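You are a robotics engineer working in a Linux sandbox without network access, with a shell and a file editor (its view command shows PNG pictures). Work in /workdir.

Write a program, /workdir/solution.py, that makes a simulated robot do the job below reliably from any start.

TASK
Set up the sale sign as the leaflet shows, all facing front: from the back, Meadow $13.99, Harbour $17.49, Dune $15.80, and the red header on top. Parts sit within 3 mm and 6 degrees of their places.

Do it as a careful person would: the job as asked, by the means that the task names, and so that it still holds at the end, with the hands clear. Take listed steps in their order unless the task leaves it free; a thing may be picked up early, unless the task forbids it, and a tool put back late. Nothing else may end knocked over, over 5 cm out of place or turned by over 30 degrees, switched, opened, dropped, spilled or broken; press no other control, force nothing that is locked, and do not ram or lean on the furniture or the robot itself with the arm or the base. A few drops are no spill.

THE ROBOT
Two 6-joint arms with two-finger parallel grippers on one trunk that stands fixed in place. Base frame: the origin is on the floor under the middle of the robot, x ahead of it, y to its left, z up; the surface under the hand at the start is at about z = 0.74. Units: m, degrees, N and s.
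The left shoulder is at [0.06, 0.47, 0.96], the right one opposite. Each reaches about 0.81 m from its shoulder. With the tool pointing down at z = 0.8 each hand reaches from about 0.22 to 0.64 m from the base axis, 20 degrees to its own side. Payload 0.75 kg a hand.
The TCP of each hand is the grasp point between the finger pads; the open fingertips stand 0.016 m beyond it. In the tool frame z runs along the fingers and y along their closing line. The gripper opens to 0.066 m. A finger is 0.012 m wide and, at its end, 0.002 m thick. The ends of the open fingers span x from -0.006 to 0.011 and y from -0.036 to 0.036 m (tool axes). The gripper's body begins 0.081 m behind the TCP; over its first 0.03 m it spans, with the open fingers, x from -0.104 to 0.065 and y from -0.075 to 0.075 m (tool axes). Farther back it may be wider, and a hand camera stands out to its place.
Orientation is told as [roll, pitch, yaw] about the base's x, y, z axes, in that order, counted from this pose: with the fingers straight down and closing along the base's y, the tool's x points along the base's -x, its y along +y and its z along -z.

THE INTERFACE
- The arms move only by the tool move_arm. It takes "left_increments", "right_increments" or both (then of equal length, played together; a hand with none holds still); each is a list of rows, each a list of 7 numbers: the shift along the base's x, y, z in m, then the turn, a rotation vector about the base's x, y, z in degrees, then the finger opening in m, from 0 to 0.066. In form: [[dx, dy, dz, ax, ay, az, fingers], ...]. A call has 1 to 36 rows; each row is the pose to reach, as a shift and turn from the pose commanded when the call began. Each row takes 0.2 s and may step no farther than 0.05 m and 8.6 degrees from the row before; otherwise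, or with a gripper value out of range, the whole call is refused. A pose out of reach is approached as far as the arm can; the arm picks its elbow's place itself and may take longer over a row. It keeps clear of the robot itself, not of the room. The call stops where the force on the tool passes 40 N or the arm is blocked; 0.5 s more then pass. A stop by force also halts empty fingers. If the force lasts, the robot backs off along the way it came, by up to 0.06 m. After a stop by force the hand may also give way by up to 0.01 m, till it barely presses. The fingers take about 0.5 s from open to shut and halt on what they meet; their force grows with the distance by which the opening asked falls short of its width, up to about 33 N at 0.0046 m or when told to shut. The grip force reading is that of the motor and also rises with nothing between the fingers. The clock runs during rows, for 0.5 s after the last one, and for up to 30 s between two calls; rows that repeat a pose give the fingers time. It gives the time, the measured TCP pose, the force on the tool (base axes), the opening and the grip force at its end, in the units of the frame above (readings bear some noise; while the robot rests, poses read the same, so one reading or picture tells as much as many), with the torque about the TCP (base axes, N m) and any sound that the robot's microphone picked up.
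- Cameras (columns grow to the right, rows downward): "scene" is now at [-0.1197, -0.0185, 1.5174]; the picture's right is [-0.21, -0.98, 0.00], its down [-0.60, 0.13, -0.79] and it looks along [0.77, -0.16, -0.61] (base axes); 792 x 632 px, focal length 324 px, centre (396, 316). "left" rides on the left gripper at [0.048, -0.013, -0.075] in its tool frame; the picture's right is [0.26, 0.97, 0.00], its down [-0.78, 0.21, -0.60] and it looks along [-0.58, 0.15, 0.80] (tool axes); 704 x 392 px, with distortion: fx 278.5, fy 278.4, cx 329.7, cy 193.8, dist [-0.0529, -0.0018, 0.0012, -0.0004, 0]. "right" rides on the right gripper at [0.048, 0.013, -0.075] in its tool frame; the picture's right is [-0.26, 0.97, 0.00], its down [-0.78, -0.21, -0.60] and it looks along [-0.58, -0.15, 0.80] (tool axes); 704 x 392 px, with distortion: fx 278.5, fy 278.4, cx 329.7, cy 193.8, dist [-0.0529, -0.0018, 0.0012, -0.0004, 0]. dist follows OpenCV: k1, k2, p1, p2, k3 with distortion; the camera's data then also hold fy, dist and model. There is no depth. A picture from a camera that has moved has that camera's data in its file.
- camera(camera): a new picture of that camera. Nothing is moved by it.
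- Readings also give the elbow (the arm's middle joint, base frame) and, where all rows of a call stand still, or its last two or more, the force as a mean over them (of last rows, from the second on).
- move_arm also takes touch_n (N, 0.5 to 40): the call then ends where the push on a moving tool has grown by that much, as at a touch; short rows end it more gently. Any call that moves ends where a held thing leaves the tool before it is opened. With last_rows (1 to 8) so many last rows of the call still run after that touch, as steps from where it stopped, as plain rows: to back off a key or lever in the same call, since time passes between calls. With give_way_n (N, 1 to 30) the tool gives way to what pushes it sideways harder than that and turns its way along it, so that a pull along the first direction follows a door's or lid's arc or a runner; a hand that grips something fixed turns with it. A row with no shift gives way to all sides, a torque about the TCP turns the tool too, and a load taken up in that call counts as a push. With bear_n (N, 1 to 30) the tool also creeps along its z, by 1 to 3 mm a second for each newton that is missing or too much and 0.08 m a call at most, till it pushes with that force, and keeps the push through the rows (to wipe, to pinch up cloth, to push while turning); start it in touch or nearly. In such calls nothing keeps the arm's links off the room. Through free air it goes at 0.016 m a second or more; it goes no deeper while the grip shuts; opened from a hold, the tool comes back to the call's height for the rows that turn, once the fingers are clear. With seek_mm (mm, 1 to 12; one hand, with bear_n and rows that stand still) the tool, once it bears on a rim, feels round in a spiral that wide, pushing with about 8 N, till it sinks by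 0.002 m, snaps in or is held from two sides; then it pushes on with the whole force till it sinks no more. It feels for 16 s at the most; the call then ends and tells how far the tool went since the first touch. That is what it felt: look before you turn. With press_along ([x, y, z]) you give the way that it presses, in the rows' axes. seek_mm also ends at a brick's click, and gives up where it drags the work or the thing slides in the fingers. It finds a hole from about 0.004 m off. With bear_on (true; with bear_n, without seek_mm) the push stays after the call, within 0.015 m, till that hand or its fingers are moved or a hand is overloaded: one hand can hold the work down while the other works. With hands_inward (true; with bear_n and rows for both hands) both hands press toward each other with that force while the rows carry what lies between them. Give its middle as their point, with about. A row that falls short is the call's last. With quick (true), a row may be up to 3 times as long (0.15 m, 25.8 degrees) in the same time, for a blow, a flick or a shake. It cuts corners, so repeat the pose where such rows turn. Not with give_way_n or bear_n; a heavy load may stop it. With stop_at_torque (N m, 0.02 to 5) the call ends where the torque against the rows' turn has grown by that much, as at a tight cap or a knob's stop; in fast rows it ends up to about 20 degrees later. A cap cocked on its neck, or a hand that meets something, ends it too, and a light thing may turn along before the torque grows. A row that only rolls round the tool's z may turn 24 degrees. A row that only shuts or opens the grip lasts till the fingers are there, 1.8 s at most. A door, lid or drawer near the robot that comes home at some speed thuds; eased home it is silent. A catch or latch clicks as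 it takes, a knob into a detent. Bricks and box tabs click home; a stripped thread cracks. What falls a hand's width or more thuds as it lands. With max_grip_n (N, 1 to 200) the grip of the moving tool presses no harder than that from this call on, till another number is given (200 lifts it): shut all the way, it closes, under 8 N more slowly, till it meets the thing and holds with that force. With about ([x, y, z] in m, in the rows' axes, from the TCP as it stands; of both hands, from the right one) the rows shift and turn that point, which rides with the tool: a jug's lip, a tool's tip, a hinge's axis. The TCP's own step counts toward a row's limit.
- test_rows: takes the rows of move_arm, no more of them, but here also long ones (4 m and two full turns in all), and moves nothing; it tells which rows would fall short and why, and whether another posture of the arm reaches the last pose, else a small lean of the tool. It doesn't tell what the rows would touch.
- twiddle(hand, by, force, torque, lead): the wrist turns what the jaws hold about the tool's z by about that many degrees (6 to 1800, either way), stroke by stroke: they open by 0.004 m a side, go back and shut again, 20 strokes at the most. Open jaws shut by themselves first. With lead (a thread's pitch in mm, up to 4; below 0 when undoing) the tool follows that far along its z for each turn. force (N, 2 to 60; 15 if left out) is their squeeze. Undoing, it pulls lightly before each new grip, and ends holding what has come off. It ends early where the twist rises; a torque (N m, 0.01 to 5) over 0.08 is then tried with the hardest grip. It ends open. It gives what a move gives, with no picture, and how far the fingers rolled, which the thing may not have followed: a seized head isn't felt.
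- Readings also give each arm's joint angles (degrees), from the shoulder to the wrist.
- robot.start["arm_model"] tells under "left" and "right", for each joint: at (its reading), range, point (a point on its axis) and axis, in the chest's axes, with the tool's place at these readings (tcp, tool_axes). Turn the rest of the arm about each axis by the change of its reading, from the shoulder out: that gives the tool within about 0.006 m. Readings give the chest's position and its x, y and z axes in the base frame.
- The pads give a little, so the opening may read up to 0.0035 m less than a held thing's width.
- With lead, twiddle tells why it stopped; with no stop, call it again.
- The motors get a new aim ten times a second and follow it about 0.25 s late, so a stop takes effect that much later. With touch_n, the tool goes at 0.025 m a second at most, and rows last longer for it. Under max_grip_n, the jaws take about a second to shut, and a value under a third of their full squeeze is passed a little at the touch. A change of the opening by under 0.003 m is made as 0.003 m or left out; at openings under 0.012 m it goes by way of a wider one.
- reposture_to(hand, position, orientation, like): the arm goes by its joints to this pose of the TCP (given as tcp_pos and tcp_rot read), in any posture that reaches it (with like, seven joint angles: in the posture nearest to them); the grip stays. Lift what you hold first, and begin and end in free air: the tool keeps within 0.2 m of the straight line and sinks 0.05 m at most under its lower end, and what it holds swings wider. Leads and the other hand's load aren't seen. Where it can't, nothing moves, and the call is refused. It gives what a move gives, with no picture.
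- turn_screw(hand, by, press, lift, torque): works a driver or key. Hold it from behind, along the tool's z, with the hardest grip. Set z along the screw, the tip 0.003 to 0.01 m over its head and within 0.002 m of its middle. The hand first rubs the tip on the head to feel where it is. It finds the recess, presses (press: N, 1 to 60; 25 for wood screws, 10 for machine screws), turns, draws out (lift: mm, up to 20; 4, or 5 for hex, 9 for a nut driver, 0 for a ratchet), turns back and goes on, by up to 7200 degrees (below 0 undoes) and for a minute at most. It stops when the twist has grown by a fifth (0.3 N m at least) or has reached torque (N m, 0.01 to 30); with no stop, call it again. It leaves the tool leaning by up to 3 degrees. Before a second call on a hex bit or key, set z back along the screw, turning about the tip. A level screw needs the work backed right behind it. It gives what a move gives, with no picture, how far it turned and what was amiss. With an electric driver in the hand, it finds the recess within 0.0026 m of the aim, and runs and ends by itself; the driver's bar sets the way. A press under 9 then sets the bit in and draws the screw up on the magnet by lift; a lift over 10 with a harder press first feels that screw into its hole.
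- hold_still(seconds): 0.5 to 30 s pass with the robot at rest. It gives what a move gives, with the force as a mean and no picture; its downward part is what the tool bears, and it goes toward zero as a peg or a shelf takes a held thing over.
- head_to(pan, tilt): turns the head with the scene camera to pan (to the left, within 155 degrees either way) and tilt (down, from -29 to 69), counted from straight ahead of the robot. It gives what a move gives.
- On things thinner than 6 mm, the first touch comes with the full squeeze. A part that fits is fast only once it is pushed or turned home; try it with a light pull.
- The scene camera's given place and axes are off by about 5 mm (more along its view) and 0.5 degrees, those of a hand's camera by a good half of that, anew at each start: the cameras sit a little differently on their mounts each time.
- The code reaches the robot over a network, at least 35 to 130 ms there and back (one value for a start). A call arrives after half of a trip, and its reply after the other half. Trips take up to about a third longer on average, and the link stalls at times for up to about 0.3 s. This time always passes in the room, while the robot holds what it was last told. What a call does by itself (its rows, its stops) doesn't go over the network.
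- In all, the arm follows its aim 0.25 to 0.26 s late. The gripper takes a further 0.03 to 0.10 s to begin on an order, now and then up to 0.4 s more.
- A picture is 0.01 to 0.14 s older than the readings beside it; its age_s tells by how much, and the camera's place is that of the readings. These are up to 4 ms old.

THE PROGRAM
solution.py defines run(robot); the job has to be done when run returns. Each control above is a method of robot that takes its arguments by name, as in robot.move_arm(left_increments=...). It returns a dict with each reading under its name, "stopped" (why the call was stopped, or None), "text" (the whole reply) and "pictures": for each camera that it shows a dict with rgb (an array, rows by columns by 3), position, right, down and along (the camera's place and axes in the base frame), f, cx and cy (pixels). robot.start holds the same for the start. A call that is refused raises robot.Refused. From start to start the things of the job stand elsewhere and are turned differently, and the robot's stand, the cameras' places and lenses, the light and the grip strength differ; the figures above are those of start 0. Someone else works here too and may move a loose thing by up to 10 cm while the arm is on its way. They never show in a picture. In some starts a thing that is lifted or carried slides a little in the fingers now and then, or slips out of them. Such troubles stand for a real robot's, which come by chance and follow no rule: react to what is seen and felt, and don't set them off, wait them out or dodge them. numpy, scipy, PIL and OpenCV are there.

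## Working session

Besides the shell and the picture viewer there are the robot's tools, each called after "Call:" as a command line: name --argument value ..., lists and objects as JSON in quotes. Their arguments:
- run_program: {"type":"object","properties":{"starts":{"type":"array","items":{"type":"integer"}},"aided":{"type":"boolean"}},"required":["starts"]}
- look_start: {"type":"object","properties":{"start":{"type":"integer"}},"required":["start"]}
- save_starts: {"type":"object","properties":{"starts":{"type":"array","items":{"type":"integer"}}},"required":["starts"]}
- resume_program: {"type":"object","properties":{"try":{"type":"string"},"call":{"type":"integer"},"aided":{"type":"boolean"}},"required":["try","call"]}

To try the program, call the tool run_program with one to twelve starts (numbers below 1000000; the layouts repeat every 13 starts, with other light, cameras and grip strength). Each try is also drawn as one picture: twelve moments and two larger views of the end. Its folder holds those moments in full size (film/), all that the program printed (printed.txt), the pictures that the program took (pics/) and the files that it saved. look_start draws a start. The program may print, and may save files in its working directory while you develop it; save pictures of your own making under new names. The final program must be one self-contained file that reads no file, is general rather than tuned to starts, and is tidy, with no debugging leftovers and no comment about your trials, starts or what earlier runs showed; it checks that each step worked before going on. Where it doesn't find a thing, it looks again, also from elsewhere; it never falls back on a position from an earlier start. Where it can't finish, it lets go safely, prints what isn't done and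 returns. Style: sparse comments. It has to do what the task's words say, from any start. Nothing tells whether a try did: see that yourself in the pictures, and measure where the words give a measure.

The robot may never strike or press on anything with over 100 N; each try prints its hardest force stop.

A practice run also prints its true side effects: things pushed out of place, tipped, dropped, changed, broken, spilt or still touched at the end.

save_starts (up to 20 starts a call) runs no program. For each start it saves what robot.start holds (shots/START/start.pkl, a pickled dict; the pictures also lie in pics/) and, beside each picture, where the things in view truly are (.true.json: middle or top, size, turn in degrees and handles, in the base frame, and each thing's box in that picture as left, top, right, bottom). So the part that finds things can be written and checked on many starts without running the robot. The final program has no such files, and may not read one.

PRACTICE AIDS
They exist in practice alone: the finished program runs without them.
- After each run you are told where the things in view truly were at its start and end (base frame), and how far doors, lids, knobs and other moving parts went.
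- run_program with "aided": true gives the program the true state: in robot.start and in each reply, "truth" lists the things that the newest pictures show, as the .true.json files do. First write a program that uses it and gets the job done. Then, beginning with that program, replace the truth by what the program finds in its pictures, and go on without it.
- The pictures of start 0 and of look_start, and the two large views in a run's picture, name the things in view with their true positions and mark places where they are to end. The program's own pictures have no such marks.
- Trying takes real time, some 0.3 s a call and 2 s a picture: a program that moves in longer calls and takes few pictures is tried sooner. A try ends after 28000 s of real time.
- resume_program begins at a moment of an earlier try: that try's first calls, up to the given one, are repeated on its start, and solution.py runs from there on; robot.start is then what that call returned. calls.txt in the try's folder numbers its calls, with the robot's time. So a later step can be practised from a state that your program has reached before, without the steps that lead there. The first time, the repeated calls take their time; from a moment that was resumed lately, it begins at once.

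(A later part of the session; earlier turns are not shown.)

```bash
cd /workdir && cat src/a_base.py src/b_vision.py
```

```text
"""Set up the sale sign: three rows of a style block and four digits, then the header."""
import itertools

import cv2
import numpy as np
from numpy.linalg import inv, norm
from scipy.spatial.transform import Rotation

MM = 1e-3
DEG = np.pi / 180
TABLE_Z = 0.74
RNG = np.random.default_rng(0)


# ---------------------------------------------------------------- frames

def pose(p=(0, 0, 0), R=np.eye(3)):
    R, p = np.asarray(R, float), np.asarray(p, float)
    M = np.zeros(np.broadcast_shapes(R.shape[:-2], p.shape[:-1]) + (4, 4))
    M[..., :3, :3], M[..., :3, 3], M[..., 3, 3] = R, p, 1
    return M


def rot(axis, angle):
    c, s = np.cos(angle), np.sin(angle)
    i, j = (axis + 1) % 3, (axis + 2) % 3
    R = np.zeros(np.shape(angle) + (3, 3))
    R[..., axis, axis] = 1
    R[..., i, i], R[..., i, j], R[..., j, i], R[..., j, j] = c, -s, s, c
    return R


def turn(axis, angle):
    return pose(R=rot(axis, angle))


def twist(x):
    x = np.asarray(x, float)
    return pose(x[..., :3], Rotation.from_rotvec(x[..., 3:]).as_matrix())


def untwist(M):
    return np.concatenate([M[..., :3, 3], Rotation.from_matrix(M[..., :3, :3]).as_rotvec()], -1)


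def apply(M, P):
    return np.asarray(P, float) @ np.swapaxes(M[..., :3, :3], -1, -2) + (M[..., None, :3, 3] if np.ndim(P) > 1 else M[..., :3, 3])


def shifted(M, d):
    return pose(d) @ M


def yaw_of(M):
    return np.arctan2(M[1, 0] - M[0, 1], M[0, 0] + M[1, 1])


def tilt_of(M):
    return np.arccos(np.clip(M[2, 2], -1, 1))


def angle_between(A, B):
    return norm(untwist(inv(A) @ B)[..., 3:], axis=-1)


def unit(v):
    return v / np.maximum(norm(v, axis=-1, keepdims=True), 1e-12)


def spread(shift, angle):
    """Covariance of a pose, from standard deviations in mm and degrees."""
    return np.diag(np.r_[np.ones(3) * shift * MM, np.ones(3) * angle * DEG] ** 2)


def moved_cov(cov, M):
    """A pose covariance of frame A, told in the frame B = A @ M."""
    Rt, p = M[:3, :3].T, M[:3, 3]
    A = np.block([[Rt, -Rt @ np.cross(np.eye(3), p)], [np.zeros((3, 3)), Rt]])
    return A @ cov @ A.T


def grid(*axes):
    return np.array(list(itertools.product(*axes)), float)


# ---------------------------------------------------------------- pictures

# One finger in the tool frame, y counted from half the opening: its blade and its root.
BLADE = np.array([[x, y, z] for z, xs, ys in ((15.5, (0, 10), (0, 2.2)), (-42, (-21, 22), (6, 26)))
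                  for x in xs for y in ys]) * MM
ROOT = np.array([[x, y, z] for y in (6, 27) for x, z in
                 ((22, -42), (-21, -42), (-26, -62), (29, -48), (31, -56), (27, -64), (15, -70))]) * MM


def fingers(points, gap):
    return [points * [1, s, 1] + [0, s * gap / 2, 0] for s in (1, -1)]


def sample(image, uv):
    flat = np.asarray(uv, np.float32).reshape(-1, 2)
    padded = np.resize(flat, (-(-max(len(flat), 1) // 512), 512, 2))
    values = cv2.remap(image, padded, None, cv2.INTER_LINEAR, borderMode=cv2.BORDER_REPLICATE)
    return values.reshape((-1,) + image.shape[2:])[:len(flat)].reshape(np.shape(uv)[:-1] + image.shape[2:])


class Picture:
    def __init__(self, data):
        self.f = np.array([data["f"], data.get("fy", data["f"])])
        self.centre = np.array([data["cx"], data["cy"]])
        self.dist = np.array(data.get("dist", np.zeros(5)), float)
        axes = np.array([data["right"], data["down"], data["along"]]).T
        self.told = self.cam = pose(data["position"], Rotation.from_matrix(axes).as_matrix())
        self.rgb = cv2.GaussianBlur(np.asarray(data["rgb"], np.float32), (0, 0), 0.6)
        self.grey = self.rgb.mean(2)
        self.free = np.zeros(self.grey.shape, np.float32)
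        self.free[3:-3, 3:-3] = 1
        self.maps = {}

    def project(self, P):
        z = np.maximum(P[..., 2], 1e-3)
        x, y = P[..., 0] / z, P[..., 1] / z
        k1, k2, p1, p2, _ = self.dist
        r = np.minimum(x * x + y * y, 3.5)
        k = 1 + r * (k1 + k2 * r)
        uv = np.stack([x * k + 2 * p1 * x * y + p2 * (r + 2 * x * x),
                       y * k + 2 * p2 * x * y + p1 * (r + 2 * y * y)], -1)
        return np.clip(uv * self.f + self.centre, -3000, 3000)

    def pixels(self, P):
        return self.project(apply(inv(self.cam), P))

    def on_level(self, uv, z):
        matrix = np.array([[self.f[0], 0, self.centre[0]], [0, self.f[1], self.centre[1]], [0, 0, 1]])
        xy = cv2.undistortPoints(np.asarray(uv, float).reshape(-1, 1, 2), matrix, self.dist)[:, 0]
        rays = np.c_[xy, np.ones(len(xy))] @ self.cam[:3, :3].T
        return self.cam[:3, 3] + rays * ((z - self.cam[2, 3]) / np.minimum(rays[:, 2:], -1e-3))

    def hide(self, hull, margin=4):
        """Leave out the pixels of a convex body, given by its corners in the camera's frame."""
        P = (hull[:, None, None] + (hull[None] - hull[:, None])[:, :, None] * np.linspace(0, 1, 7)[:, None]).reshape(-1, 3)
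        P = P[(P[:, 2] > 0.004) & (np.hypot(P[:, 0], P[:, 1]) < 2 * P[:, 2])]
        if len(P):
            outline = cv2.convexHull(self.project(P).round().astype(np.int32))
            cv2.fillConvexPoly(self.free, outline, 0)
            cv2.polylines(self.free, [outline], True, 0, 2 * margin)

    def feature(self, name, blur=0):
        if (name, blur) not in self.maps:
            if blur:
                weight = cv2.GaussianBlur(self.free, (0, 0), blur) + 1e-6
                self.maps[name, blur] = cv2.GaussianBlur(self.feature(name) * self.free, (0, 0), blur) / weight
            elif name == "light":
                self.maps[name, blur] = np.log(self.grey + 8)
            else:
                self.maps[name, blur] = self.colour(name)
        return self.maps[name, blur]

    def colour(self, name):
        """How much each pixel has of a part's colour, from 0 to 1."""
        if "chroma" not in self.maps:
            logs = np.log(cv2.GaussianBlur(self.rgb, (0, 0), 0.8) + 12)
            chroma = np.dstack([logs[..., 0] - logs[..., 1], logs[..., 1] - logs[..., 2]])
            plain = (self.free > 0) & (self.grey > 0.6 * np.percentile(self.grey, 92)) & (norm(chroma, axis=2) < 0.25)
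            self.maps["chroma"] = chroma - (np.median(chroma[plain], 0) if plain.any() else 0)
            self.maps["white"] = np.median(self.grey[plain]) if plain.any() else self.grey.max()
        chroma = self.maps["chroma"]
        hue, width, strength, dimmest = COLOURS[name]
        off = (np.arctan2(chroma[..., 1], chroma[..., 0]) / DEG - hue + 180) % 360 - 180
        return (np.clip(2 - 2 * np.abs(off) / width, 0, 1) * np.clip(2 * norm(chroma, axis=2) / strength - 0.7, 0, 1)
                * np.clip(5 * (self.grey / self.maps["white"] / dimmest - 0.8), 0, 1)).astype(np.float32)


# Hue and its half width in degrees, strength, and least brightness against the table.
COLOURS = {"meadow": (82, 25, 0.5, 0.3), "harbour": (-135, 50, 0.2, 0.25),
           "dune": (-8, 35, 0.2, 0.45), "header": (5, 35, 0.8, 0.12)}


class Model:
    """What a thing looks like, in its own frame: oriented edge points and groups of shaded points."""

    def __init__(self):
        self.edge = np.zeros((0, 3))
        self.along = np.zeros((0, 3))
        self.sides = np.zeros((0, 2, 3))
        self.sign = np.zeros(0)
        self.shades = []

    def add_line(self, a, b, sides, step, sign=0):
        """sign: +1 if the picture is darker to the left of a -> b, as seen from outside."""
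        a, b = np.array(a, float), np.array(b, float)
        n = max(1, int(norm(b - a) / step))
        end = 0.5 if sign else 1.0
        self.edge = np.r_[self.edge, a + (b - a) * ((np.arange(n) + end) / (n - 1 + 2 * end))[:, None]]
        self.along = np.r_[self.along, np.tile(unit(b - a), (n, 1))]
        self.sides = np.r_[self.sides, np.tile(np.array(sides, float), (n, 1, 1))]
        self.sign = np.r_[self.sign, np.full(n, sign)]

    def add_outline(self, corners, normal, step, sign=0):
        for a, b in zip(corners, np.roll(corners, -1, 0)):
            if norm(b - a) > 0.6 * step or not sign:
                self.add_line(a, b, (normal, normal), step, sign)

    def add_shade(self, feature, points, values, normal=None):
        self.shades.append((feature, np.array(points, float), np.array(values, float), normal))

    def hidden(self, points, eye):
        return np.zeros(len(points), bool)

    def shades_from(self, eye):
        return [(feature, P, values) for feature, P, values, normal in self.shades
                if normal is None or unit(eye - P.mean(0)) @ normal > 0.15]


def behind_box(points, eye, box, half):
    """Which points a box (its pose, half sizes) hides from the eye."""
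    P, e = apply(inv(box), points), apply(inv(box), eye)
    d = e - P
    d[np.abs(d) < 1e-9] = 1e-9
    a, b = (-half - P) / d, (half - P) / d
    near, far = np.minimum(a, b).max(1), np.maximum(a, b).min(1)
    return (near < far) & (far > 0) & (near < 1)


def unseen(model, points, eye, screens):
    out = model.hidden(points, eye)
    for box, half in screens:
        out = out | behind_box(points, eye, box, half)
    return out


def likeness(pic, groups, K, blur):
    """Mean correlation between the shaded points and the picture, for each pose K (model to camera)."""
    total, count = 0, 0
    for feature, P, values in groups:
        uv = pic.project(apply(K, P))
        w = sample(pic.free, uv)
        seen = sample(pic.feature(feature, blur), uv)
        n = w.sum(-1, keepdims=True) + 1e-6
        a = values - (w * values).sum(-1, keepdims=True) / n
        b = seen - (w * seen).sum(-1, keepdims=True) / n
        r = (w * a * b).sum(-1) / np.sqrt(((w * a * a).sum(-1) + 0.1) * ((w * b * b).sum(-1) + 1e-3 * n[..., 0]))
        total, count = total + r * np.minimum(n[..., 0] / 40, 1), count + 1
    return total / max(count, 1)


def open_groups(model, eye, screens):
    groups = []
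    for feature, P, values in model.shades_from(eye):
        keep = ~unseen(model, P, eye, screens)
        if keep.sum() > 10:
            groups.append((feature, P[keep], values[keep]))
    return groups


def search(pic, model, K, cov, screens=(), rounds=9, n=250):
    """Coarse pose by the cross-entropy method, about K with covariance cov."""
    groups = open_groups(model, inv(K)[:3, 3], screens)
    if not groups:
        return K
    some = groups[0][1]
    some = some[sample(pic.free, pic.project(apply(K, some))) > 0][::7]
    some = some if len(some) else groups[0][1][::7]
    prior, mean = inv(cov), np.zeros(6)
    cov = cov * 2
    for _ in range(rounds):
        x = np.r_[[mean], RNG.multivariate_normal(mean, cov, n)]
        Ks = K @ twist(x)
        scatter = np.median(pic.project(apply(Ks[:40], some)).std(0))
        blur = int(np.clip(2 ** np.floor(np.log2(scatter / 3 + 1e-6)), 1, model.coarsest))
        score = likeness(pic, groups, Ks, blur) - 0.002 * np.einsum("ni,ij,nj->n", x, prior, x)
        best = x[np.argsort(-score)[:n // 10]]
        mean, cov = best.mean(0), 0.7 * np.cov(best.T) + 0.25 * cov
    return K @ twist(mean)


def find_edges(pic, uv, tangent, sign, reach):
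    """The nearest strong edge across each point: its offset in pixels, its strength, the normals."""
    normal = np.c_[-tangent[:, 1], tangent[:, 0]]
    s = np.arange(-reach - 1, reach + 1.01, 0.5)
    wide = np.where(sign == 0, 1.5, 0.5)[:, None, None, None]
    at = (uv[:, None, None] + normal[:, None, None] * s[:, None, None]
          + tangent[:, None, None] * wide * np.arange(-1, 2)[:, None])
    profile = sample(pic.rgb, at).mean(2)
    slope = profile[:, 2:] - profile[:, :-2]
    g = np.where(sign[:, None] == 0, norm(slope, axis=2) / 3 ** 0.5, slope.mean(2) * sign[:, None])
    s = s[1:-1]
    peak = (g[:, 1:-1] >= g[:, 2:]) & (g[:, 1:-1] > g[:, :-2])
    k = np.argmax(np.sqrt(np.maximum(g[:, 1:-1], 0)) * peak * np.exp(-0.7 * (s[1:-1] / reach) ** 2), 1) + 1
    i = np.arange(len(k))
    a, b, c = g[i, k - 1], g[i, k], g[i, k + 1]
    return s[k] + np.clip(0.25 * (a - c) / np.minimum(a - 2 * b + c, -1e-6), -0.5, 0.5), b * peak[i, k - 1], normal


class Fit:
    def __init__(self, K, info, support, count):
        self.K, self.info, self.support, self.count = K, info, support, count


def track(pic, model, K, cov, screens=(), reaches=(5, 3, 2, 2), anchor=None):
    """Fit the model's edges to the picture. cov is that of the pose `anchor` (K if not given)."""
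    anchor, prior = K if anchor is None else anchor, inv(cov)
    steps = twist(np.eye(6) * 1e-5)
    info, support, count = np.zeros((6, 6)), 0, 0
    for reach in reaches:
        eye = inv(K)[:3, 3]
        facing = np.einsum("nkj,nj->nk", model.sides, unit(eye - model.edge)).max(1)
        uv = pic.project(apply(K, model.edge))
        keep = (facing > 0.12) & (sample(pic.free, uv) > 0.99)
        keep[keep] = ~unseen(model, model.edge[keep], eye, screens)
        count = keep.sum()
        if count < 12:
            return Fit(K, np.zeros((6, 6)), 0, count)
        P, uv = model.edge[keep], uv[keep]
        tangent = unit(pic.project(apply(K, P + 1e-4 * model.along[keep])) - uv)
        offset, strength, normal = find_edges(pic, uv, tangent, model.sign[keep], reach)
        target = uv + normal * offset[:, None]
        trust = np.clip(strength / 5 - 0.2, 0, 1)
        for _ in range(3):
            uv = pic.project(apply(K, P))
            r = ((target - uv) * normal).sum(1)
            J = ((pic.project(apply(K @ steps, P)) - uv) * normal).sum(2).T / 1e-5
            w = trust / (1 + (r / (reach / 4)) ** 2) / (reach / 3) ** 2
            info = J.T @ (J * w[:, None])
            K = K @ twist(np.linalg.solve(info + prior, J.T @ (w * r) - prior @ untwist(inv(anchor) @ K)))
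        support = np.mean((np.abs(r) < 0.8) & (trust > 0.1))
    return Fit(K, info, support, count)


def locate(pic, model, K, cov, screens=(), tries=2, enough=0.6):
    """The best of a few coarse searches, each followed by the edge fit."""
    best = None
    for _ in range(tries):
        fit = track(pic, model, search(pic, model, K, cov, screens), cov * 4, screens, anchor=K)
        if best is None or fit.support > best.support:
            best = fit
        if best.support > enough:
            break
    return best


# ---------------------------------------------------------------- the stand

# The stand's frame: origin under the middle of its front edge, x to the back, y to the left.
HALF_WIDTH = 0.125
STEP_X = np.array([0, 65.9, 131.8, 197.8, 224]) * MM
STEP_Z = np.array([21.7, 33.8, 45.8, 57.6]) * MM
FOOT_Z = 2.6 * MM
POCKET_X = 33.2 * MM
POCKET_Y = np.array([84.5, 12.1, -20.0, -62.1, -94.2]) * MM
POCKET_HALF = np.array([[13.5, 28.5]] + [[13.5, 13.5]] * 4) * MM
POCKET_DEPTH = 8.3 * MM
SLOT_X = 212.1 * MM
SLOT_HALF = np.array([3.5, 101.0]) * MM
DOLLAR = ("46.5,40.4 44.8,41.3 44,44 42.5,46.9 39.4,48.3 36.7,48 33.8,45.6 32.2,41.4 26.9,41.2 27.6,43.8 "
          "30,45 29.2,48.8 26.2,47.8 23.7,44.6 22.9,41.3 20.5,41.1 20.6,39.6 23.1,39.4 23.8,35.7 25,33.6 "
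          "28.1,32 31,32.2 33.4,33.5 34.6,35.2 36,39.3 40.7,39.4 40.5,38.1 38.1,36.3 38.8,32.8 42.1,34 "
          "43.4,35.5 44.5,39.2")
UP, FRONT, LEFT = np.array([0, 0, 1.]), np.array([-1., 0, 0]), np.array([0, 1., 0])


def polygon(text):
    return np.array([pair.split(",") for pair in text.split()], float) * MM


def inside(outline, points):
    outline = (outline / MM).astype(np.float32)
    return np.array([cv2.pointPolygonTest(outline, (x / MM, y / MM), False) > 0 for x, y in points[:, :2]])


def rectangle(x, y, z, hx, hy):
    return np.array([[x - hx, y - hy, z], [x + hx, y - hy, z], [x + hx, y + hy, z], [x - hx, y + hy, z]])


def stand_height(P, pockets=True):
    x, y = P[..., 0], P[..., 1]
    step = np.clip(np.searchsorted(STEP_X, x) - 1, 0, 3)
    z = STEP_Z[step]
    if pockets:
        in_row = (step < 3) & (np.abs(x - STEP_X[step] - POCKET_X) < POCKET_HALF[0, 0])
        z = z - POCKET_DEPTH * (in_row & (np.abs(y[..., None] - POCKET_Y) < POCKET_HALF[:, 1]).any(-1))
    return np.where((x > 0) & (x < STEP_X[4]) & (np.abs(y) < HALF_WIDTH), z, 0)


class Stand(Model):
    coarsest = 8

    def __init__(self):
        super().__init__()
        w, dollar = HALF_WIDTH, polygon(DOLLAR)
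        circle = np.array([24.3, -41.1]) * MM + 2.65 * MM * rot(2, np.arange(10) * np.pi / 5)[:, :2, 0]
        self.add_line((0, -w, FOOT_Z), (0, w, FOOT_Z), (FRONT, FRONT), 5 * MM)
        points, values = [], []
        for i, z in enumerate(STEP_Z):
            x0, x1 = STEP_X[i:i + 2]
            self.add_outline(rectangle((x0 + x1) / 2, 0, z, (x1 - x0) / 2, w), UP, 4 * MM)
            low = STEP_Z[i - 1] if i else FOOT_Z
            for s in (1, -1):
                self.add_line((x0, s * w, low), (x0, s * w, z), (FRONT, s * LEFT), 3 * MM)
            riser = grid([x0], np.linspace(-0.12, 0.12, 14), [(z + low) / 2])
            top = grid([x0 + 5 * MM, x1 - 5 * MM], np.linspace(-0.12, 0.12, 14), [z])
            points += [riser, top]
            values += [np.zeros(len(riser)), np.full(len(top), 0.35)]
            if i == 3:
                break
            x = x0 + POCKET_X
            for y, (hx, hy) in zip(POCKET_Y, POCKET_HALF):
                self.add_outline(rectangle(x, y, z, hx, hy), UP, 2.5 * MM)
                self.add_line((x + hx, y - hy, z - POCKET_DEPTH), (x + hx, y + hy, z - POCKET_DEPTH), (UP, UP), 5 * MM)
                wall = grid([x + hx], y + np.array([-0.7, 0, 0.7]) * hy, [z - POCKET_DEPTH / 2])
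                rim = grid(x + np.array([-8, 8]) * MM, y + np.array([-1, 1]) * (hy + 2.4 * MM), [z])
                points += [wall, rim]
                values += [np.full(3, -0.2), np.full(4, 0.35)]
            for outline, step in ((dollar, 3.2 * MM), (circle, 2.2 * MM)):
                self.add_outline(np.c_[outline + [x0, 0], np.full(len(outline), z + 0.2 * MM)], UP, 1.6 * MM, -1)
                lo, hi = outline.min(0) - step, outline.max(0) + step
                marks = grid(np.arange(lo[0], hi[0], step), np.arange(lo[1], hi[1], step), [z])
                points.append(marks + [x0, 0, 0])
                values.append(np.where(inside(outline, marks), 1, 0.35))
        self.add_outline(rectangle(SLOT_X, 0, STEP_Z[3], *SLOT_HALF), UP, 4 * MM)
        sides = grid(np.arange(5, 220, 12) * MM, [-w - 6 * MM, w + 6 * MM], [0])
        sides[:, 2] = stand_height(sides * [1, 0, 1], False)
        around = np.r_[grid([-20 * MM, -10 * MM], np.linspace(-w, w, 18), [0]), sides,
                       grid([STEP_X[4] + 8 * MM], np.linspace(-w, w, 12), [STEP_Z[3]])]
        self.add_shade("light", np.concatenate(points + [around]), np.concatenate(values + [np.ones(len(around))]))

    def hidden(self, points, eye):
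        rays = points[:, None] + unit(eye - points)[:, None] * (np.geomspace(1.5, 70, 14) * MM)[:, None]
        return (rays[..., 2] < stand_height(rays) - 0.1 * MM).any(1)


class Fingertips(Model):
    """The outline of the open fingers, which shows how the camera sits on the hand."""

    def __init__(self, gap):
        super().__init__()
        tip, tip_out, heel, back, knee = np.array(
            [[9.8, 0, 15.5], [9.6, 2.6, 15.5], [0, 0, 15.5], [-21.1, 5.8, -42.5], [21.1, 26.3, -41]]) * MM
        for s in (1, -1):
            for a, b, t0, t1, step, sign in ((tip, heel, 0.1, 0.9, 1.2, s), (heel, back, 0.04, 0.6, 2.5, s),
                                             (tip_out, knee, 0.05, 0.55, 2.5, -s)):
                ends = [(a + t * (b - a)) * [1, s, 1] + [0, s * gap / 2, 0] for t in (t0, t1)]
                self.add_line(*ends, (-UP, -UP), step * MM, sign)
```

```bash
cd /workdir && cat src/c_kin.py src/e_parts.py && cut -c1-150 src/d_prints.py | head -30
```

```text
# ---------------------------------------------------------------- the arms' geometry

SHOULDER = {"left": np.array([0.06, 0.47, 0.96]), "right": np.array([0.06, -0.47, 0.96])}
UPPER, FOREARM, HAND = np.array([0.05955, 0, 0.3]), 0.3, 0.1998
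JOINT_AXES = (2, 1, 1, 0, 1, 0)
DOWN = np.diag([-1., 1, -1])


def chain(hand, q):
    """The frames of the six joints, and the tool's pose."""
    links = (SHOULDER[hand], (0, 0, 0), UPPER, (FOREARM, 0, 0), (0, 0, 0), (0, 0, 0))
    frames, M = [], np.eye(4)
    for j, (axis, link) in enumerate(zip(JOINT_AXES, links)):
        M = M @ pose(link, rot(axis, q[..., j]))
        frames.append(M)
    return frames, M @ pose((HAND, 0, 0), rot(1, np.pi / 2))


def forward(hand, q):
    return chain(hand, q)[1]


def jacobian(hand, q):
    frames, tool = chain(hand, q)
    axes = np.array([M[:3, axis] for M, axis in zip(frames, JOINT_AXES)])
    return np.c_[np.cross(axes, tool[:3, 3] - np.array(frames)[:, :3, 3]), axes].T


def wrist_reach(hand, T):
    return norm(T[..., :3, 3] - T[..., :3, 2] * HAND - SHOULDER[hand], axis=-1)


def joints(hand, T):
    w = T[..., :3, 3] - T[..., :3, 2] * HAND - SHOULDER[hand]
    upper, kink = norm(UPPER), np.arctan2(UPPER[0], UPPER[2])
    bend = np.arccos(np.clip(((w * w).sum(-1) - upper ** 2 - FOREARM ** 2) / (2 * upper * FOREARM), -1, 1))
    waist = np.arctan2(w[..., 1], w[..., 0])
    shoulder = (np.arctan2(np.hypot(w[..., 0], w[..., 1]), w[..., 2]) - kink
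                - np.arctan2(FOREARM * np.sin(bend), upper + FOREARM * np.cos(bend)))
    elbow = bend + kink - np.pi / 2
    M = np.swapaxes(rot(2, waist) @ rot(1, shoulder + elbow), -1, -2) @ T[..., :3, :3] @ rot(1, -np.pi / 2)
    return np.stack([waist, shoulder, elbow, np.arctan2(M[..., 1, 0], -M[..., 2, 0]),
                     np.arccos(np.clip(M[..., 0, 0], -1, 1)), np.arctan2(M[..., 0, 1], M[..., 0, 2])], -1)


def dead_band(q):
    """Where each joint rests against its aim after it has turned forwards, and backwards."""
    upper = UPPER[0] * np.cos(q[1]) + UPPER[2] * np.sin(q[1])
    fore = FOREARM * np.cos(q[1] + q[2])
    hand = HAND * (np.cos(q[1] + q[2]) * np.cos(q[4]) - np.sin(q[1] + q[2]) * np.sin(q[4]) * np.cos(q[3]))
    forwards = [-0.15, -0.15 + 2.27 * upper - 0.4 * hand, -0.64 + 1.7 * fore + 1.76 * hand, -0.15, -0.14 + 0.4 * hand, -0.12]
    backwards = [0.15, 0.42 + 5 * upper + 3.93 * fore + 0.9 * hand, -0.12 + 2.82 * fore + 1.77 * hand, 0.15, 0.27 + 1.15 * hand, 0.12]
    return np.array(forwards) * DEG, np.array(backwards) * DEG


def between(A, B, step=0.03, angle=6 * DEG, least=1):
    """Poses along the straight line from A to B, without A."""
    shift, spin = B[:3, 3] - A[:3, 3], Rotation.from_matrix(B[:3, :3] @ A[:3, :3].T).as_rotvec()
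    n = max(least, int(np.ceil(max(norm(shift) / step, norm(spin) / angle))))
    t = np.arange(1, n + 1)[:, None] / n
    return pose(A[:3, 3] + t * shift, Rotation.from_rotvec(t * spin).as_matrix() @ A[:3, :3])
DIGITS = [name for name in PRINTS if name.isdigit()]
BLOCKS = ["meadow", "harbour", "dune"]
PART_HEIGHT = 28 * MM
UNDERLINE = rectangle(-9.8 * MM, 0, 0, 0.75 * MM, 7.95 * MM)


def bitmap(name):
    return np.array([[int(c) / 9 for c in row] for row in PRINTS[name].split()], np.float32)


def top_print(digit, P):
    """The darkness of a cube's top at these points."""
    uv = np.stack([7 - P[..., 1] / MM, 10 - P[..., 0] / MM], -1)
    line = np.clip((UNDERLINE[2, :2] - UNDERLINE.mean(0)[:2] - np.abs(P[..., :2] - UNDERLINE.mean(0)[:2])) / MM + 0.5, 0, 1)
    return sample(np.pad(bitmap(digit), 1), uv) + 0.8 * line.prod(-1)


class Part(Model):
    """A printed box, with the origin in its middle, x to its back and z to its top."""
    coarsest = 4

    def __init__(self, name):
        super().__init__()
        self.name = name
        self.half = np.array([13, 13, 14] if name in DIGITS else [13, 28, 14] if name in BLOCKS else [3, 100, 35]) * MM
        axes, r = np.eye(3), self.half - 0.3 * MM
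        for k, a, b in itertools.product(range(3), (1, -1), (1, -1)):
            u, v = a * axes[k - 1], b * axes[k - 2]
            self.add_line((u + v - axes[k]) * r, (u + v + axes[k]) * r, (u, v), max(2 * MM, r[k] / 20))
        self.rim = len(self.edge)
        if name in DIGITS:
            self.print_digit()
        elif name in BLOCKS:
            top, front = bitmap(name + " top").ravel(), bitmap(name + " front").ravel()
            across = np.arange(25, -26, -2)
            self.add_shade("light", grid(np.arange(11, -12, -2), across, [14]) * MM, -top, UP)
            self.add_shade("light", grid(np.arange(11, -2, -2), across, [-13])[:, ::-1] * MM, -front, FRONT)
        else:
            self.coarsest = 16

    def print_digit(self):
        def on_front(P):
            return np.c_[np.full(len(P), -self.half[0]), 0.94 * P[:, 1], 0.94 * P[:, 0] + 3.4 * MM]

        fine = cv2.resize(np.pad(bitmap(self.name), 2), None, fx=10, fy=10, interpolation=cv2.INTER_CUBIC)
        for contour in cv2.findContours((fine > 0.48).astype(np.uint8), cv2.RETR_LIST, cv2.CHAIN_APPROX_NONE)[0]:
            column, row = (contour[::13, 0].T - 4.5) / 10
            P = np.c_[11 - row, 8 - column, np.full(len(row), 14)] * MM
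            self.add_outline(P, UP, 1.3 * MM, 1)
            self.add_outline(on_front(P)[::2], FRONT, 2.4 * MM, 1)
        self.add_outline(UNDERLINE + self.half[2] * UP, UP, 2.6 * MM, 1)
        P = grid(np.arange(-11.3, 12, 1.5), np.arange(-10.5, 11, 1.5), [14]) * MM
        self.add_shade("light", P, -top_print(self.name, P), UP)
        P = P[P[:, 0] > -8.5 * MM]
        self.add_shade("light", on_front(P), -top_print(self.name, P), FRONT)

    def shades_from(self, eye):
        groups = super().shades_from(eye)
        if self.name not in DIGITS:
            P = self.edge[:self.rim]
            facing = np.einsum("nkj,nj->nk", self.sides[:self.rim], eye - P) > 0
            outline = facing.sum(1) == 1
            P = P[outline]
            out = unit(np.cross(self.along[:self.rim][outline], eye - P))
            out *= np.sign((out * P).sum(1))[:, None]
            offsets = np.array([-4, -1.5, 1.5, 4]) * MM * (2 if self.name == "header" else 1)
            groups.insert(0, (self.name, np.concatenate([P + d * out for d in offsets]), np.repeat(1. * (offsets < 0), len(P))))
        return groups

    def corners(self):
        return grid(*np.c_[-self.half, self.half])


MODELS = {name: Part(name) for name in DIGITS + BLOCKS + ["header"]}
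STAND = Stand()
DISC = np.array([p for p in grid(range(-12, 13), range(-12, 13)) if norm(p) < 12.4])
DIGIT_TURNS = np.arange(36) * 10 * DEG


def standardised(rows):
    return unit(rows - rows.mean(-1, keepdims=True))


DIGIT_VIEWS = standardised(np.array([[top_print(digit, DISC @ rot(2, a)[:2, :2] * MM) for a in DIGIT_TURNS] for digit in DIGITS]))


def level_view(pic, height, step=MM, radius=0.33):
    """The picture as seen from above on the surface height(P): points, pixels, and where it is seen well."""
    ticks = np.arange(-radius, radius, step)
    eye = pic.cam[:3, 3]
    P = np.dstack([*np.meshgrid(eye[0] + ticks, eye[1] + ticks, indexing="ij"), np.zeros((len(ticks),) * 2)])
    P[..., 2] = height(P)
    local = apply(inv(pic.cam), P)
    uv = pic.project(local)
    distance = norm(local, axis=2)
    good = (sample(pic.free, uv) > 0.99) & (local[..., 2] > 0.45 * distance) & (distance < radius) & (eye[2] - P[..., 2] > 0.33 * distance)
    return P, uv, good


def digit_guesses(pic, ground):
    """Rough poses of the upright cubes in a picture, each with its likeliest digits."""
    P, uv, good = level_view(pic, lambda P: ground(P) + PART_HEIGHT)
    grey = sample(pic.grey, uv)
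    white = cv2.morphologyEx(grey, cv2.MORPH_CLOSE, np.ones((7, 7)))
    dark = (1 - grey / (white + 1)) * good
    ink = cv2.GaussianBlur(dark * (white > 0.45 * np.percentile(pic.grey, 90)), (0, 0), 4.5)
    peaks = (ink == cv2.dilate(ink, np.ones((13, 13)))) & (ink > 0.08) & (cv2.blur(1. * good, (25, 25)) > 0.85)
    peaks[:20] = peaks[-20:] = peaks[:, :20] = peaks[:, -20:] = False
    shifts, guesses = grid(range(-5, 6), range(-5, 6)).astype(int), []
    for peak in np.argwhere(peaks):
        at = (peak + shifts[:, None] + DISC).astype(int)
        scores = DIGIT_VIEWS @ standardised(dark[at[..., 0], at[..., 1]]).T
        best = np.unravel_index(scores.argmax(), scores.shape)
        if scores[best] > 0.6:
            order = np.argsort(-scores.max((1, 2)))[:3]
            guess = []
            for i in order[scores.max((1, 2))[order] > scores[best] - 0.1]:
                a, s = np.unravel_index(scores[i].argmax(), scores[i].shape)
                guess.append((DIGITS[i], pose(P[tuple(peak + shifts[s])] - PART_HEIGHT / 2 * UP, rot(2, DIGIT_TURNS[a]))))
            guesses.append(guess)
    return guesses


def colour_guesses(pic, name, ground):
    """Rough places of the patches that have a part's colour and about its size."""
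    half = MODELS[name].half
    count, _, stats, centres = cv2.connectedComponentsWithStats((pic.feature(name, 1) * pic.free > 0.4).astype(np.uint8))
    places = []
    for area, centre in sorted(zip(stats[1:, 4], map(tuple, centres[1:])), reverse=True)[:4]:
        p = pic.on_level([centre], TABLE_Z + half[2])[0]
        p = pic.on_level([centre], ground(p) + half[2] + (HOLDER_FLOOR if name == "header" else 0))[0]
        size = area * (norm(p - pic.cam[:3, 3]) / pic.f[0]) ** 2 / (4 * half[1] * half[2])
        if 0.15 < size < 3:
            places.append(p)
    return places


HOLDER_FLOOR = 6 * MM


class Sighting:
    """A model fitted to a picture: its pose in the base frame, and how well it explains the picture."""

    def __init__(self, pic, model, fit, screens=()):
        self.model, self.fit, self.pose = model, fit, pic.cam @ fit.K
        groups = open_groups(model, inv(fit.K)[:3, 3], screens)
        self.likeness = likeness(pic, groups, fit.K, 0) if groups else 0
        self.score = self.likeness + 0.5 * fit.support


# ---------------------------------------------------------------- the parts

# Darkness of the prints from 0 to 9, row by row: digits in 1 mm cells, the blocks' tops and fronts in 2 mm cells.
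PRINTS = {
    "0": "0001466641000 0017999997200 0069975799600 0299710179820 0499400049950 0699200029960 "
         "0799200018970 0799200028970 0899100018970 0799200028970 0799200029960 0699300039950 "
         "0399500069930 0189842499700 0049999999300 0004899973000 0000023200000",
    "1": "0000134430000 0002689950000 0048999950000 0288559950000 0262049950000 0000049950000 "
         "0000049950000 0000049950000 0000049950000 0000039950000 0000049950000 0000049950000 "
         "0000049950000 0122259962220 0399999999982 0388888888871 0011111111110",
    "2": "0002567652000 0048999998400 0289965799820 0599500169940 0355200049950 0000000059940 "
         "0000000289820 0000002799500 0000038996100 0000489951000 0004998400000 0049983000000 "
         "0289830000000 0699844444430 1899999999970 1788888899970 0011100111000",
    "3": "0002455542000 0048999997300 0389855699710 0698300179930 0343000059940 0000000069930 "
         "0000022489510 0000278984100 0000289985200 0000123489720 0000000049950 0233000029970 "
         "2898100039970 0699622379950 0289998999710 0026889875100 0000122210000",
    "4": "0000000333200 0000004898400 0000028999400 0000069899400 0000497599400 0002893399400 "
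         "0006950299400 0049710399400 0179300399400 0595000399400 3995222599621 4999888999985 "
         "3777777899874 0000000399500 0000000399400 0000000387300 0000000011000",
    "5": "0233444444300 0488777777500 0599755555300 0699300110000 0698200000000 0698212211000 "
         "0799567764200 0799877898510 0677533479830 0222100049960 0000000029971 0111000029970 "
         "1565100049960 1699532489930 0379877999500 0035788864000 0001223210000",
    "7": "0244333444430 0699999999970 0588877789970 0111111149940 0000000179710 0000000499300 "
         "0000002896000 0000006982000 0000039950000 0000079920000 0000399600000 0000699400000 "
         "0001899100000 0002998000000 0003997000000 0004886000000 0000110000000",
    "8": "0013555542000 0158988887300 0499743599720 0799300179930 0798200059940 0699300069930 "
         "0279732489500 0038988996100 0148977797300 0599511269830 1898100039960 2997000029981 "
         "2998100039980 0799511169950 0389977799720 0026888875200 0000122210000",
```

```bash
cd /workdir && cat exp_lib.py boot.py mont.py t_scene.py t_det.py
```

```text
import pickle
np.set_printoptions(precision=2,suppress=True,linewidth=200)
def rpy(*a): return Rotation.from_euler('xyz',a,degrees=True).as_matrix()@DOWN
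class X:
    def __init__(s,robot):
        s.r=robot; s.last=robot.start; s.log=[]; s.moves=[]; s.gap={'left':.066,'right':.066}; s.aim={}
    def read(s,h): return pose(s.last[h+'_tcp_pos'],rpy(*s.last[h+'_tcp_rot']))
    def sync(s,h,T):
        s.last=s.r.reposture_to(hand=h,position=list(T[:3,3]),orientation=list(Rotation.from_matrix(T[:3,:3]@DOWN).as_euler('xyz',degrees=True))); s.aim[h]=T
    def follow(s,h,Ts,gap=None,**k):
        if gap is not None: s.gap[h]=gap
        q=joints(h,s.read(h)); lag=q-joints(h,s.aim[h]); aims=[]; A=s.aim[h]; q00=q; lag00=lag
        for i,qn in enumerate(joints(h,np.array(Ts))):
            lo,hi=dead_band(qn); d=qn-q; want=np.where(d>0,lo,hi)
            if i==0 and len(Ts)<3: want=np.where(d>0,np.minimum(lo,lag),np.maximum(hi,lag))
            new=lag+(want-lag)*np.minimum(np.abs(d)/(.12*DEG),1)
            if abs(new[1]-lag[1])>.8*DEG:
                aims+=list(between(A,forward(h,q-lag-.85*(new-lag)),.045,8*DEG)); A=aims[-1]
            aims+=list(between(A,forward(h,qn-new),.048,8.4*DEG)); A=aims[-1]; q,lag=qn,new
        aims.append(A)
        while aims:
            part,aims=aims[:36],aims[36:]; C=s.aim[h]
            rows=[[*map(float,T[:3,3]-C[:3,3]),*map(float,Rotation.from_matrix(T[:3,:3]@C[:3,:3].T).as_rotvec(degrees=True)),s.gap[h]] for T in part]
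            s.last=s.r.move_arm(**{h+'_increments':rows},**k); s.aim[h]=part[-1]
            if s.last['stopped']: print('STOP',s.last['stopped']); break
        T=s.read(h); s.moves.append((h,Ts[-1],s.aim[h],T,q00,lag00))
        print('  t',s.last['time_s'],T[:3,3]*1e3,'err',(T[:3,3]-Ts[-1][:3,3])*1e3,untwist(T@inv(Ts[-1]))[3:]/DEG,'F',s.last[h+'_force'],'gap',s.last[h+'_finger_gap'],s.last[h+'_grasp_force'])
    def to(s,h,T,n=1,tol=1,step=.03,**k):
        for i in range(n):
            if i and norm(T[:3,3]-s.read(h)[:3,3])<tol*MM: break
            s.follow(h,between(s.read(h),T,step),**k)
    def grip(s,h,gap):
        s.gap[h]=gap; s.last=s.r.move_arm(**{h+'_increments':[[0,0,0,0,0,0,gap]]}); print('grip',s.last[h+'_finger_gap'],s.last[h+'_grasp_force'])
    def shot(s,c,tag=''):
        r=s.r.camera(camera=c); p=r['pictures'][c]
        s.log.append(dict(cam=c,tag=tag,pic=p,read={k:v for k,v in s.last.items() if k not in('pictures','text')},truth=r.get('truth')))
        return r
    def see(s,c,name,near=None):
        r=s.shot(c,name)
        for t in r.get('truth') or []:
            if name in t['name']: print('   TRUTH',t['name'],t['centre'],t['yaw'],t['tilt'])
    def save(s): pickle.dump(s.log,open('log.pkl','wb')); pickle.dump(s.moves,open('moves.pkl','wb'))
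from core import *
import pickle,time
from lib0 import rpy
from mont import mont
np.set_printoptions(precision=2,suppress=True,linewidth=200)
X,mm,_=pickle.load(open('fing.pkl','rb'))
NUM=dict(zip('zero one two three four five six seven eight nine'.split(),'0123456789'))
def kind(n):
    w=n.split(); return NUM[w[1]] if w[0]=='number' else ('header' if w[0]=='sale' else w[0])
def mount(s,h): return X[h]@twist(mm[2*s+(h=='right')])
def load(run,s):
    out=[]
    for l in pickle.load(open(f'runs/{run}_start{s}/log.pkl','rb')):
        h=l['cam']
        if h=='scene': continue
        pic=Picture(l['pic']); pic.tool=pic.told@inv(X[h]); pic.mount=mount(s,h); pic.cam=pic.tool@pic.mount; pic.h=h; pic.s=s; pic.tag=l['tag']; pic.read=l['read']
        for V in (BLADE,ROOT):
            for F in fingers(V,l['read'][h+'_finger_gap']): pic.hide(apply(inv(pic.mount),F))
        pic.things=[(kind(t['name']),pose(t['centre'],rot(2,(t['yaw']+90)*DEG))) for t in l['truth']]; pic.names=[t['name'] for t in l['truth']]
        out.append(pic)
    return out
def draw(pic,model,K,screens=(),im=None,col=(0,255,0)):
    if im is None: im=(255*(np.clip(pic.rgb[...,::-1],0,255)/255)**.7).astype('u1').copy()
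    eye=inv(K)[:3,3]; uv=pic.project(apply(K,model.edge)); facing=np.einsum("nkj,nj->nk", model.sides, unit(eye - model.edge)).max(1)
    for u in uv[~unseen(model,model.edge,eye,screens)&(sample(pic.free,uv)>.9)&(facing>.1)]: im[int(u[1]+.5),int(u[0]+.5)]=col
    return im
def face(pic,K,half,which,res=.25,pad=3):
    hx,hy,hz=half/MM
    if which=='top': a,b=np.meshgrid(np.arange(hy+pad,-hy-pad-.01,-res),np.arange(hx+pad,-hx-pad-.01,-res)); P=np.dstack([b,a,a*0+hz])
    else: a,b=np.meshgrid(np.arange(hy+pad,-hy-pad-.01,-res),np.arange(hz+pad,-hz-pad-.01,-res)); P=np.dstack([a*0-hx,a,b])
    return sample(pic.rgb,pic.project(apply(K,P.reshape(-1,3)*MM))).reshape(P.shape)
class Box(Model):
    coarsest=4
    def __init__(s,half,colour=None):
        super().__init__(); s.half=half; r=half-.3*MM; E=np.eye(3)
        for k in range(3):
            i,j=(k+1)%3,(k+2)%3
            for a in(1,-1):
                for b in(1,-1):
                    c=a*E[i]*r[i]+b*E[j]*r[j]; s.add_line(c-E[k]*r[k],c+E[k]*r[k],(a*E[i],b*E[j]),2*MM)
        g=grid(np.arange(-11,11.1,2),np.arange(-11,11.1,2),[14])
        if colour is None:
            v=np.where((np.abs(g[:,0]+9.2)<1.3)&(np.abs(g[:,1])<8),.3,np.where((np.abs(g[:,0]-1.5)<8)&(np.abs(g[:,1])<5.5),.45,1)); s.add_shade('light',g*MM,v,UP)
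        else:
            g=grid(np.arange(-19,19.1,2),np.arange(-34,34.1,2),[14]); keep=(g[:,0]>-13)&((np.abs(g[:,0])>9)|(np.abs(g[:,1])>23)); g=g[keep]
            f=grid([-13],np.arange(-34,34.1,2),[-18,-16,-12,-10,10,12])
            s.add_shade(colour,np.r_[g,f]*MM,np.r_[(np.abs(g[:,0])<13)&(np.abs(g[:,1])<28),(np.abs(f[:,1])<28)&(f[:,2]>-14)])
if __name__=='__main__':
    ims=[]; labs=[]; keep=[]
    for s in (0,1):
        for pic in load('009',s):
            c=[(norm(M[:2,3]-pic.tool[:2,3]),i) for i,n in enumerate(pic.names) for M in [pic.things[i][1]] if n==pic.tag]
            if not c: continue
            k,M=pic.things[min(c)[1]]; half=np.array([13,13 if k.isdigit() else 28,14])*MM; m=Box(half,None if k.isdigit() else k)
            K=inv(pic.cam)@M; fit=locate(pic,m,K,spread(5,3),tries=4,enough=.8); keep.append((pic,k,M,fit.K,fit.support))
            print(s,pic.h,k,'%.2f'%fit.support,untwist(inv(pic.tool)@M@inv(fit.K)@inv(pic.mount))*np.r_[[1e3]*3,[1/DEG]*3])
            if k.isdigit(): ims.append(np.vstack([face(pic,fit.K,half,'top'),face(pic,fit.K,half,'front')])[...,::-1].astype('u1')); labs.append('%.2f'%fit.support)
    mont(ims,'v/a.png',11,1,labs)
    for p in keep: p[0].maps={}
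    pickle.dump(keep,open('boot.pkl','wb'))
import sys,cv2,numpy as np
def mont(ims,out,cols=2,scale=1,labels=None):
    h=max(i.shape[0] for i in ims); w=max(i.shape[1] for i in ims); T=[]
    for k,i in enumerate(ims):
        t=np.zeros((h,w,3),np.uint8); t[:i.shape[0],:i.shape[1]]=i if i.ndim==3 else i[...,None]
        t=cv2.resize(t,None,fx=scale,fy=scale,interpolation=cv2.INTER_CUBIC if scale>1 else cv2.INTER_AREA)
        if labels: cv2.putText(t,str(labels[k]),(3,14),0,.45,(0,255,0),1)
        T.append(t)
    while len(T)%cols: T.append(T[0]*0)
    cv2.imwrite(out,np.vstack([np.hstack(T[i:i+cols]) for i in range(0,len(T),cols)]))
if __name__=='__main__':
    fs=sys.argv[4:]
    mont([cv2.imread(f)[::-1,::-1] if ('left' in f or 'right' in f) else cv2.imread(f) for f in fs],sys.argv[1],int(sys.argv[2]),float(sys.argv[3]),[f.split('/')[-1] for f in fs])
from boot import *
pic=Picture(pickle.load(open('runs/009_start0/log.pkl','rb'))[0]['pic'])
c=np.array([(335,126),(703,92),(375,389),(725,343)])/3+[180,220]-1/3
b=pic.on_level(c[2:],.742); print('bottom',b*1e3)
for k in(0,1):
    r=pic.on_level(c[k:k+1],.742)[0]-pic.cam[:3,3]; print('ray',[(pic.cam[:3,3]+r*(x-pic.cam[0,3])/r[0])*1e3 for x in(.78,.8,.82,.84)])
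print('table edge',pic.on_level(np.array([(500,838),(1199,690),(0,330),(1100,205)])/3+[180,220],.74))
def stand_guess(pic):
    xy=grid(np.arange(.25,.72,.012),np.arange(-.45,.45,.012),[TABLE_Z]); g=STAND.shades_from(None); g=[(f,P[::3],v[::3]) for f,P,v in g]
    Ms=np.concatenate([pose(xy,rot(2,a*DEG)) for a in(-24,-12,0,12,24)]); sc=np.concatenate([likeness(pic,g,inv(pic.cam)@M,2) for M in np.array_split(Ms,20)])
    return Ms[sc.argmax()],sc.max()
ims=[]
for s in range(13):
    pic=Picture(pickle.load(open(f'shots/{s}/start.pkl','rb'))['pictures']['scene']); t=time.time(); M,sc=stand_guess(pic)
    f=locate(pic,STAND,inv(pic.cam)@M,spread(np.array([8,8,1]),np.array([.2,.2,4]))); S=pic.cam@f.K
    print(s,'%.2f %.2f %.1fs'%(sc,f.support,time.time()-t),S[:3,3]*1e3,(yaw_of(S)/DEG).round(1))
    im=draw(pic,STAND,f.K); Lf=np.array([[.275,.185,0],[.275,-.185,0],[.35,-.185,.265],[.35,.185,.265]]); cv2.polylines(im,[pic.pixels(apply(S,Lf)).round().astype('i4')],True,(0,0,255))
    u=pic.pixels(apply(S,[.2,0,.06])).astype(int); ims.append(im[max(0,u[1]-120):u[1]+110,max(0,u[0]-170):u[0]+170])
mont(ims,'v/a.png',5)
from boot import *
import sys
ground=lambda P: TABLE_Z+0*P[...,0]
E={(0,'left'):[-2.5,2,1,.3,1.5,.6],(0,'right'):[-1,1,1,.5,1.5,-3.7],(1,'left'):[-.7,0,1,0,1.5,-5.4],(1,'right'):[-4,10,0,2,-1.5,-4.5]}
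obs=[]
for s in (0,1):
    for n,pic in enumerate(load('009',s)):
        nominal=pic.cam; pic.cam=pic.tool@twist(np.array(E[s,pic.h])*np.r_[[MM]*3,[DEG]*3])@pic.mount; t=time.time(); txt=[]; o=[]
        for guess in digit_guesses(pic,ground):
            ss=sorted((Sighting(pic,MODELS[k],track(pic,MODELS[k],inv(pic.cam)@M,spread(5,3),reaches=(3,2,2,2))) for k,M in guess),key=lambda s:-s.score); b=ss[0]
            d,k,M=min((norm(M[:2,3]-b.pose[:2,3]),k,M) for k,M in pic.things) if pic.things else (1,'?',None)
            ok=d<.025 and k==b.model.name
            txt.append('%s%s %.2f/%.2f/%.2f'%(b.model.name,'' if ok else '!'+(k if d<.025 else ''),b.likeness,b.fit.support,norm(b.fit.K[:3,3]))+('(%s %.2f)'%(ss[1].model.name,b.score-ss[1].score) if len(ss)>1 else ''))
            if ok and b.fit.support>.6: o.append((k,M,b.fit))
        for name in BLOCKS+['header']:
            for p in colour_guesses(pic,name,ground):
                if norm(p-pic.cam[:3,3])>.45: continue
                b=max((Sighting(pic,MODELS[name],locate(pic,MODELS[name],inv(pic.cam)@pose(p,rot(2,a*DEG)),spread(np.array([8,8,3])*(2.5 if name=='header' else 1),np.array([2,2,18])),tries=1)) for a in(-30,30)),key=lambda s:s.score)
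                d,k,M=min((norm(M[:2,3]-b.pose[:2,3]),k,M) for k,M in pic.things); ok=d<.025 and k==name
                txt.append('%s%s %.2f/%.2f/%.2f'%(name,'' if ok else '!',b.likeness,b.fit.support,norm(b.fit.K[:3,3])))
                if ok and b.fit.support>.6 and name!='header': o.append((k,M,b.fit))
        S=pose((.472,-.104,.743)); K=inv(pic.cam)@S
        if (sample(pic.free,pic.project(apply(K,STAND.edge)))>.9).sum()>250 and s==0:
            f=locate(pic,STAND,K,moved_cov(spread(8,2),inv(pic.tool)@S)); txt.append('S %.2f %d'%(f.support,f.count))
            if f.support>.8 and f.count>200: o.append(('S',S,f))
        print(s,n,pic.h[0],pic.tag[:8],'%.1fs'%(time.time()-t),' '.join(txt)); obs.append((s,pic.h,pic.tool,pic.mount,o))
pickle.dump(obs,open('obs.pkl','wb'))
```

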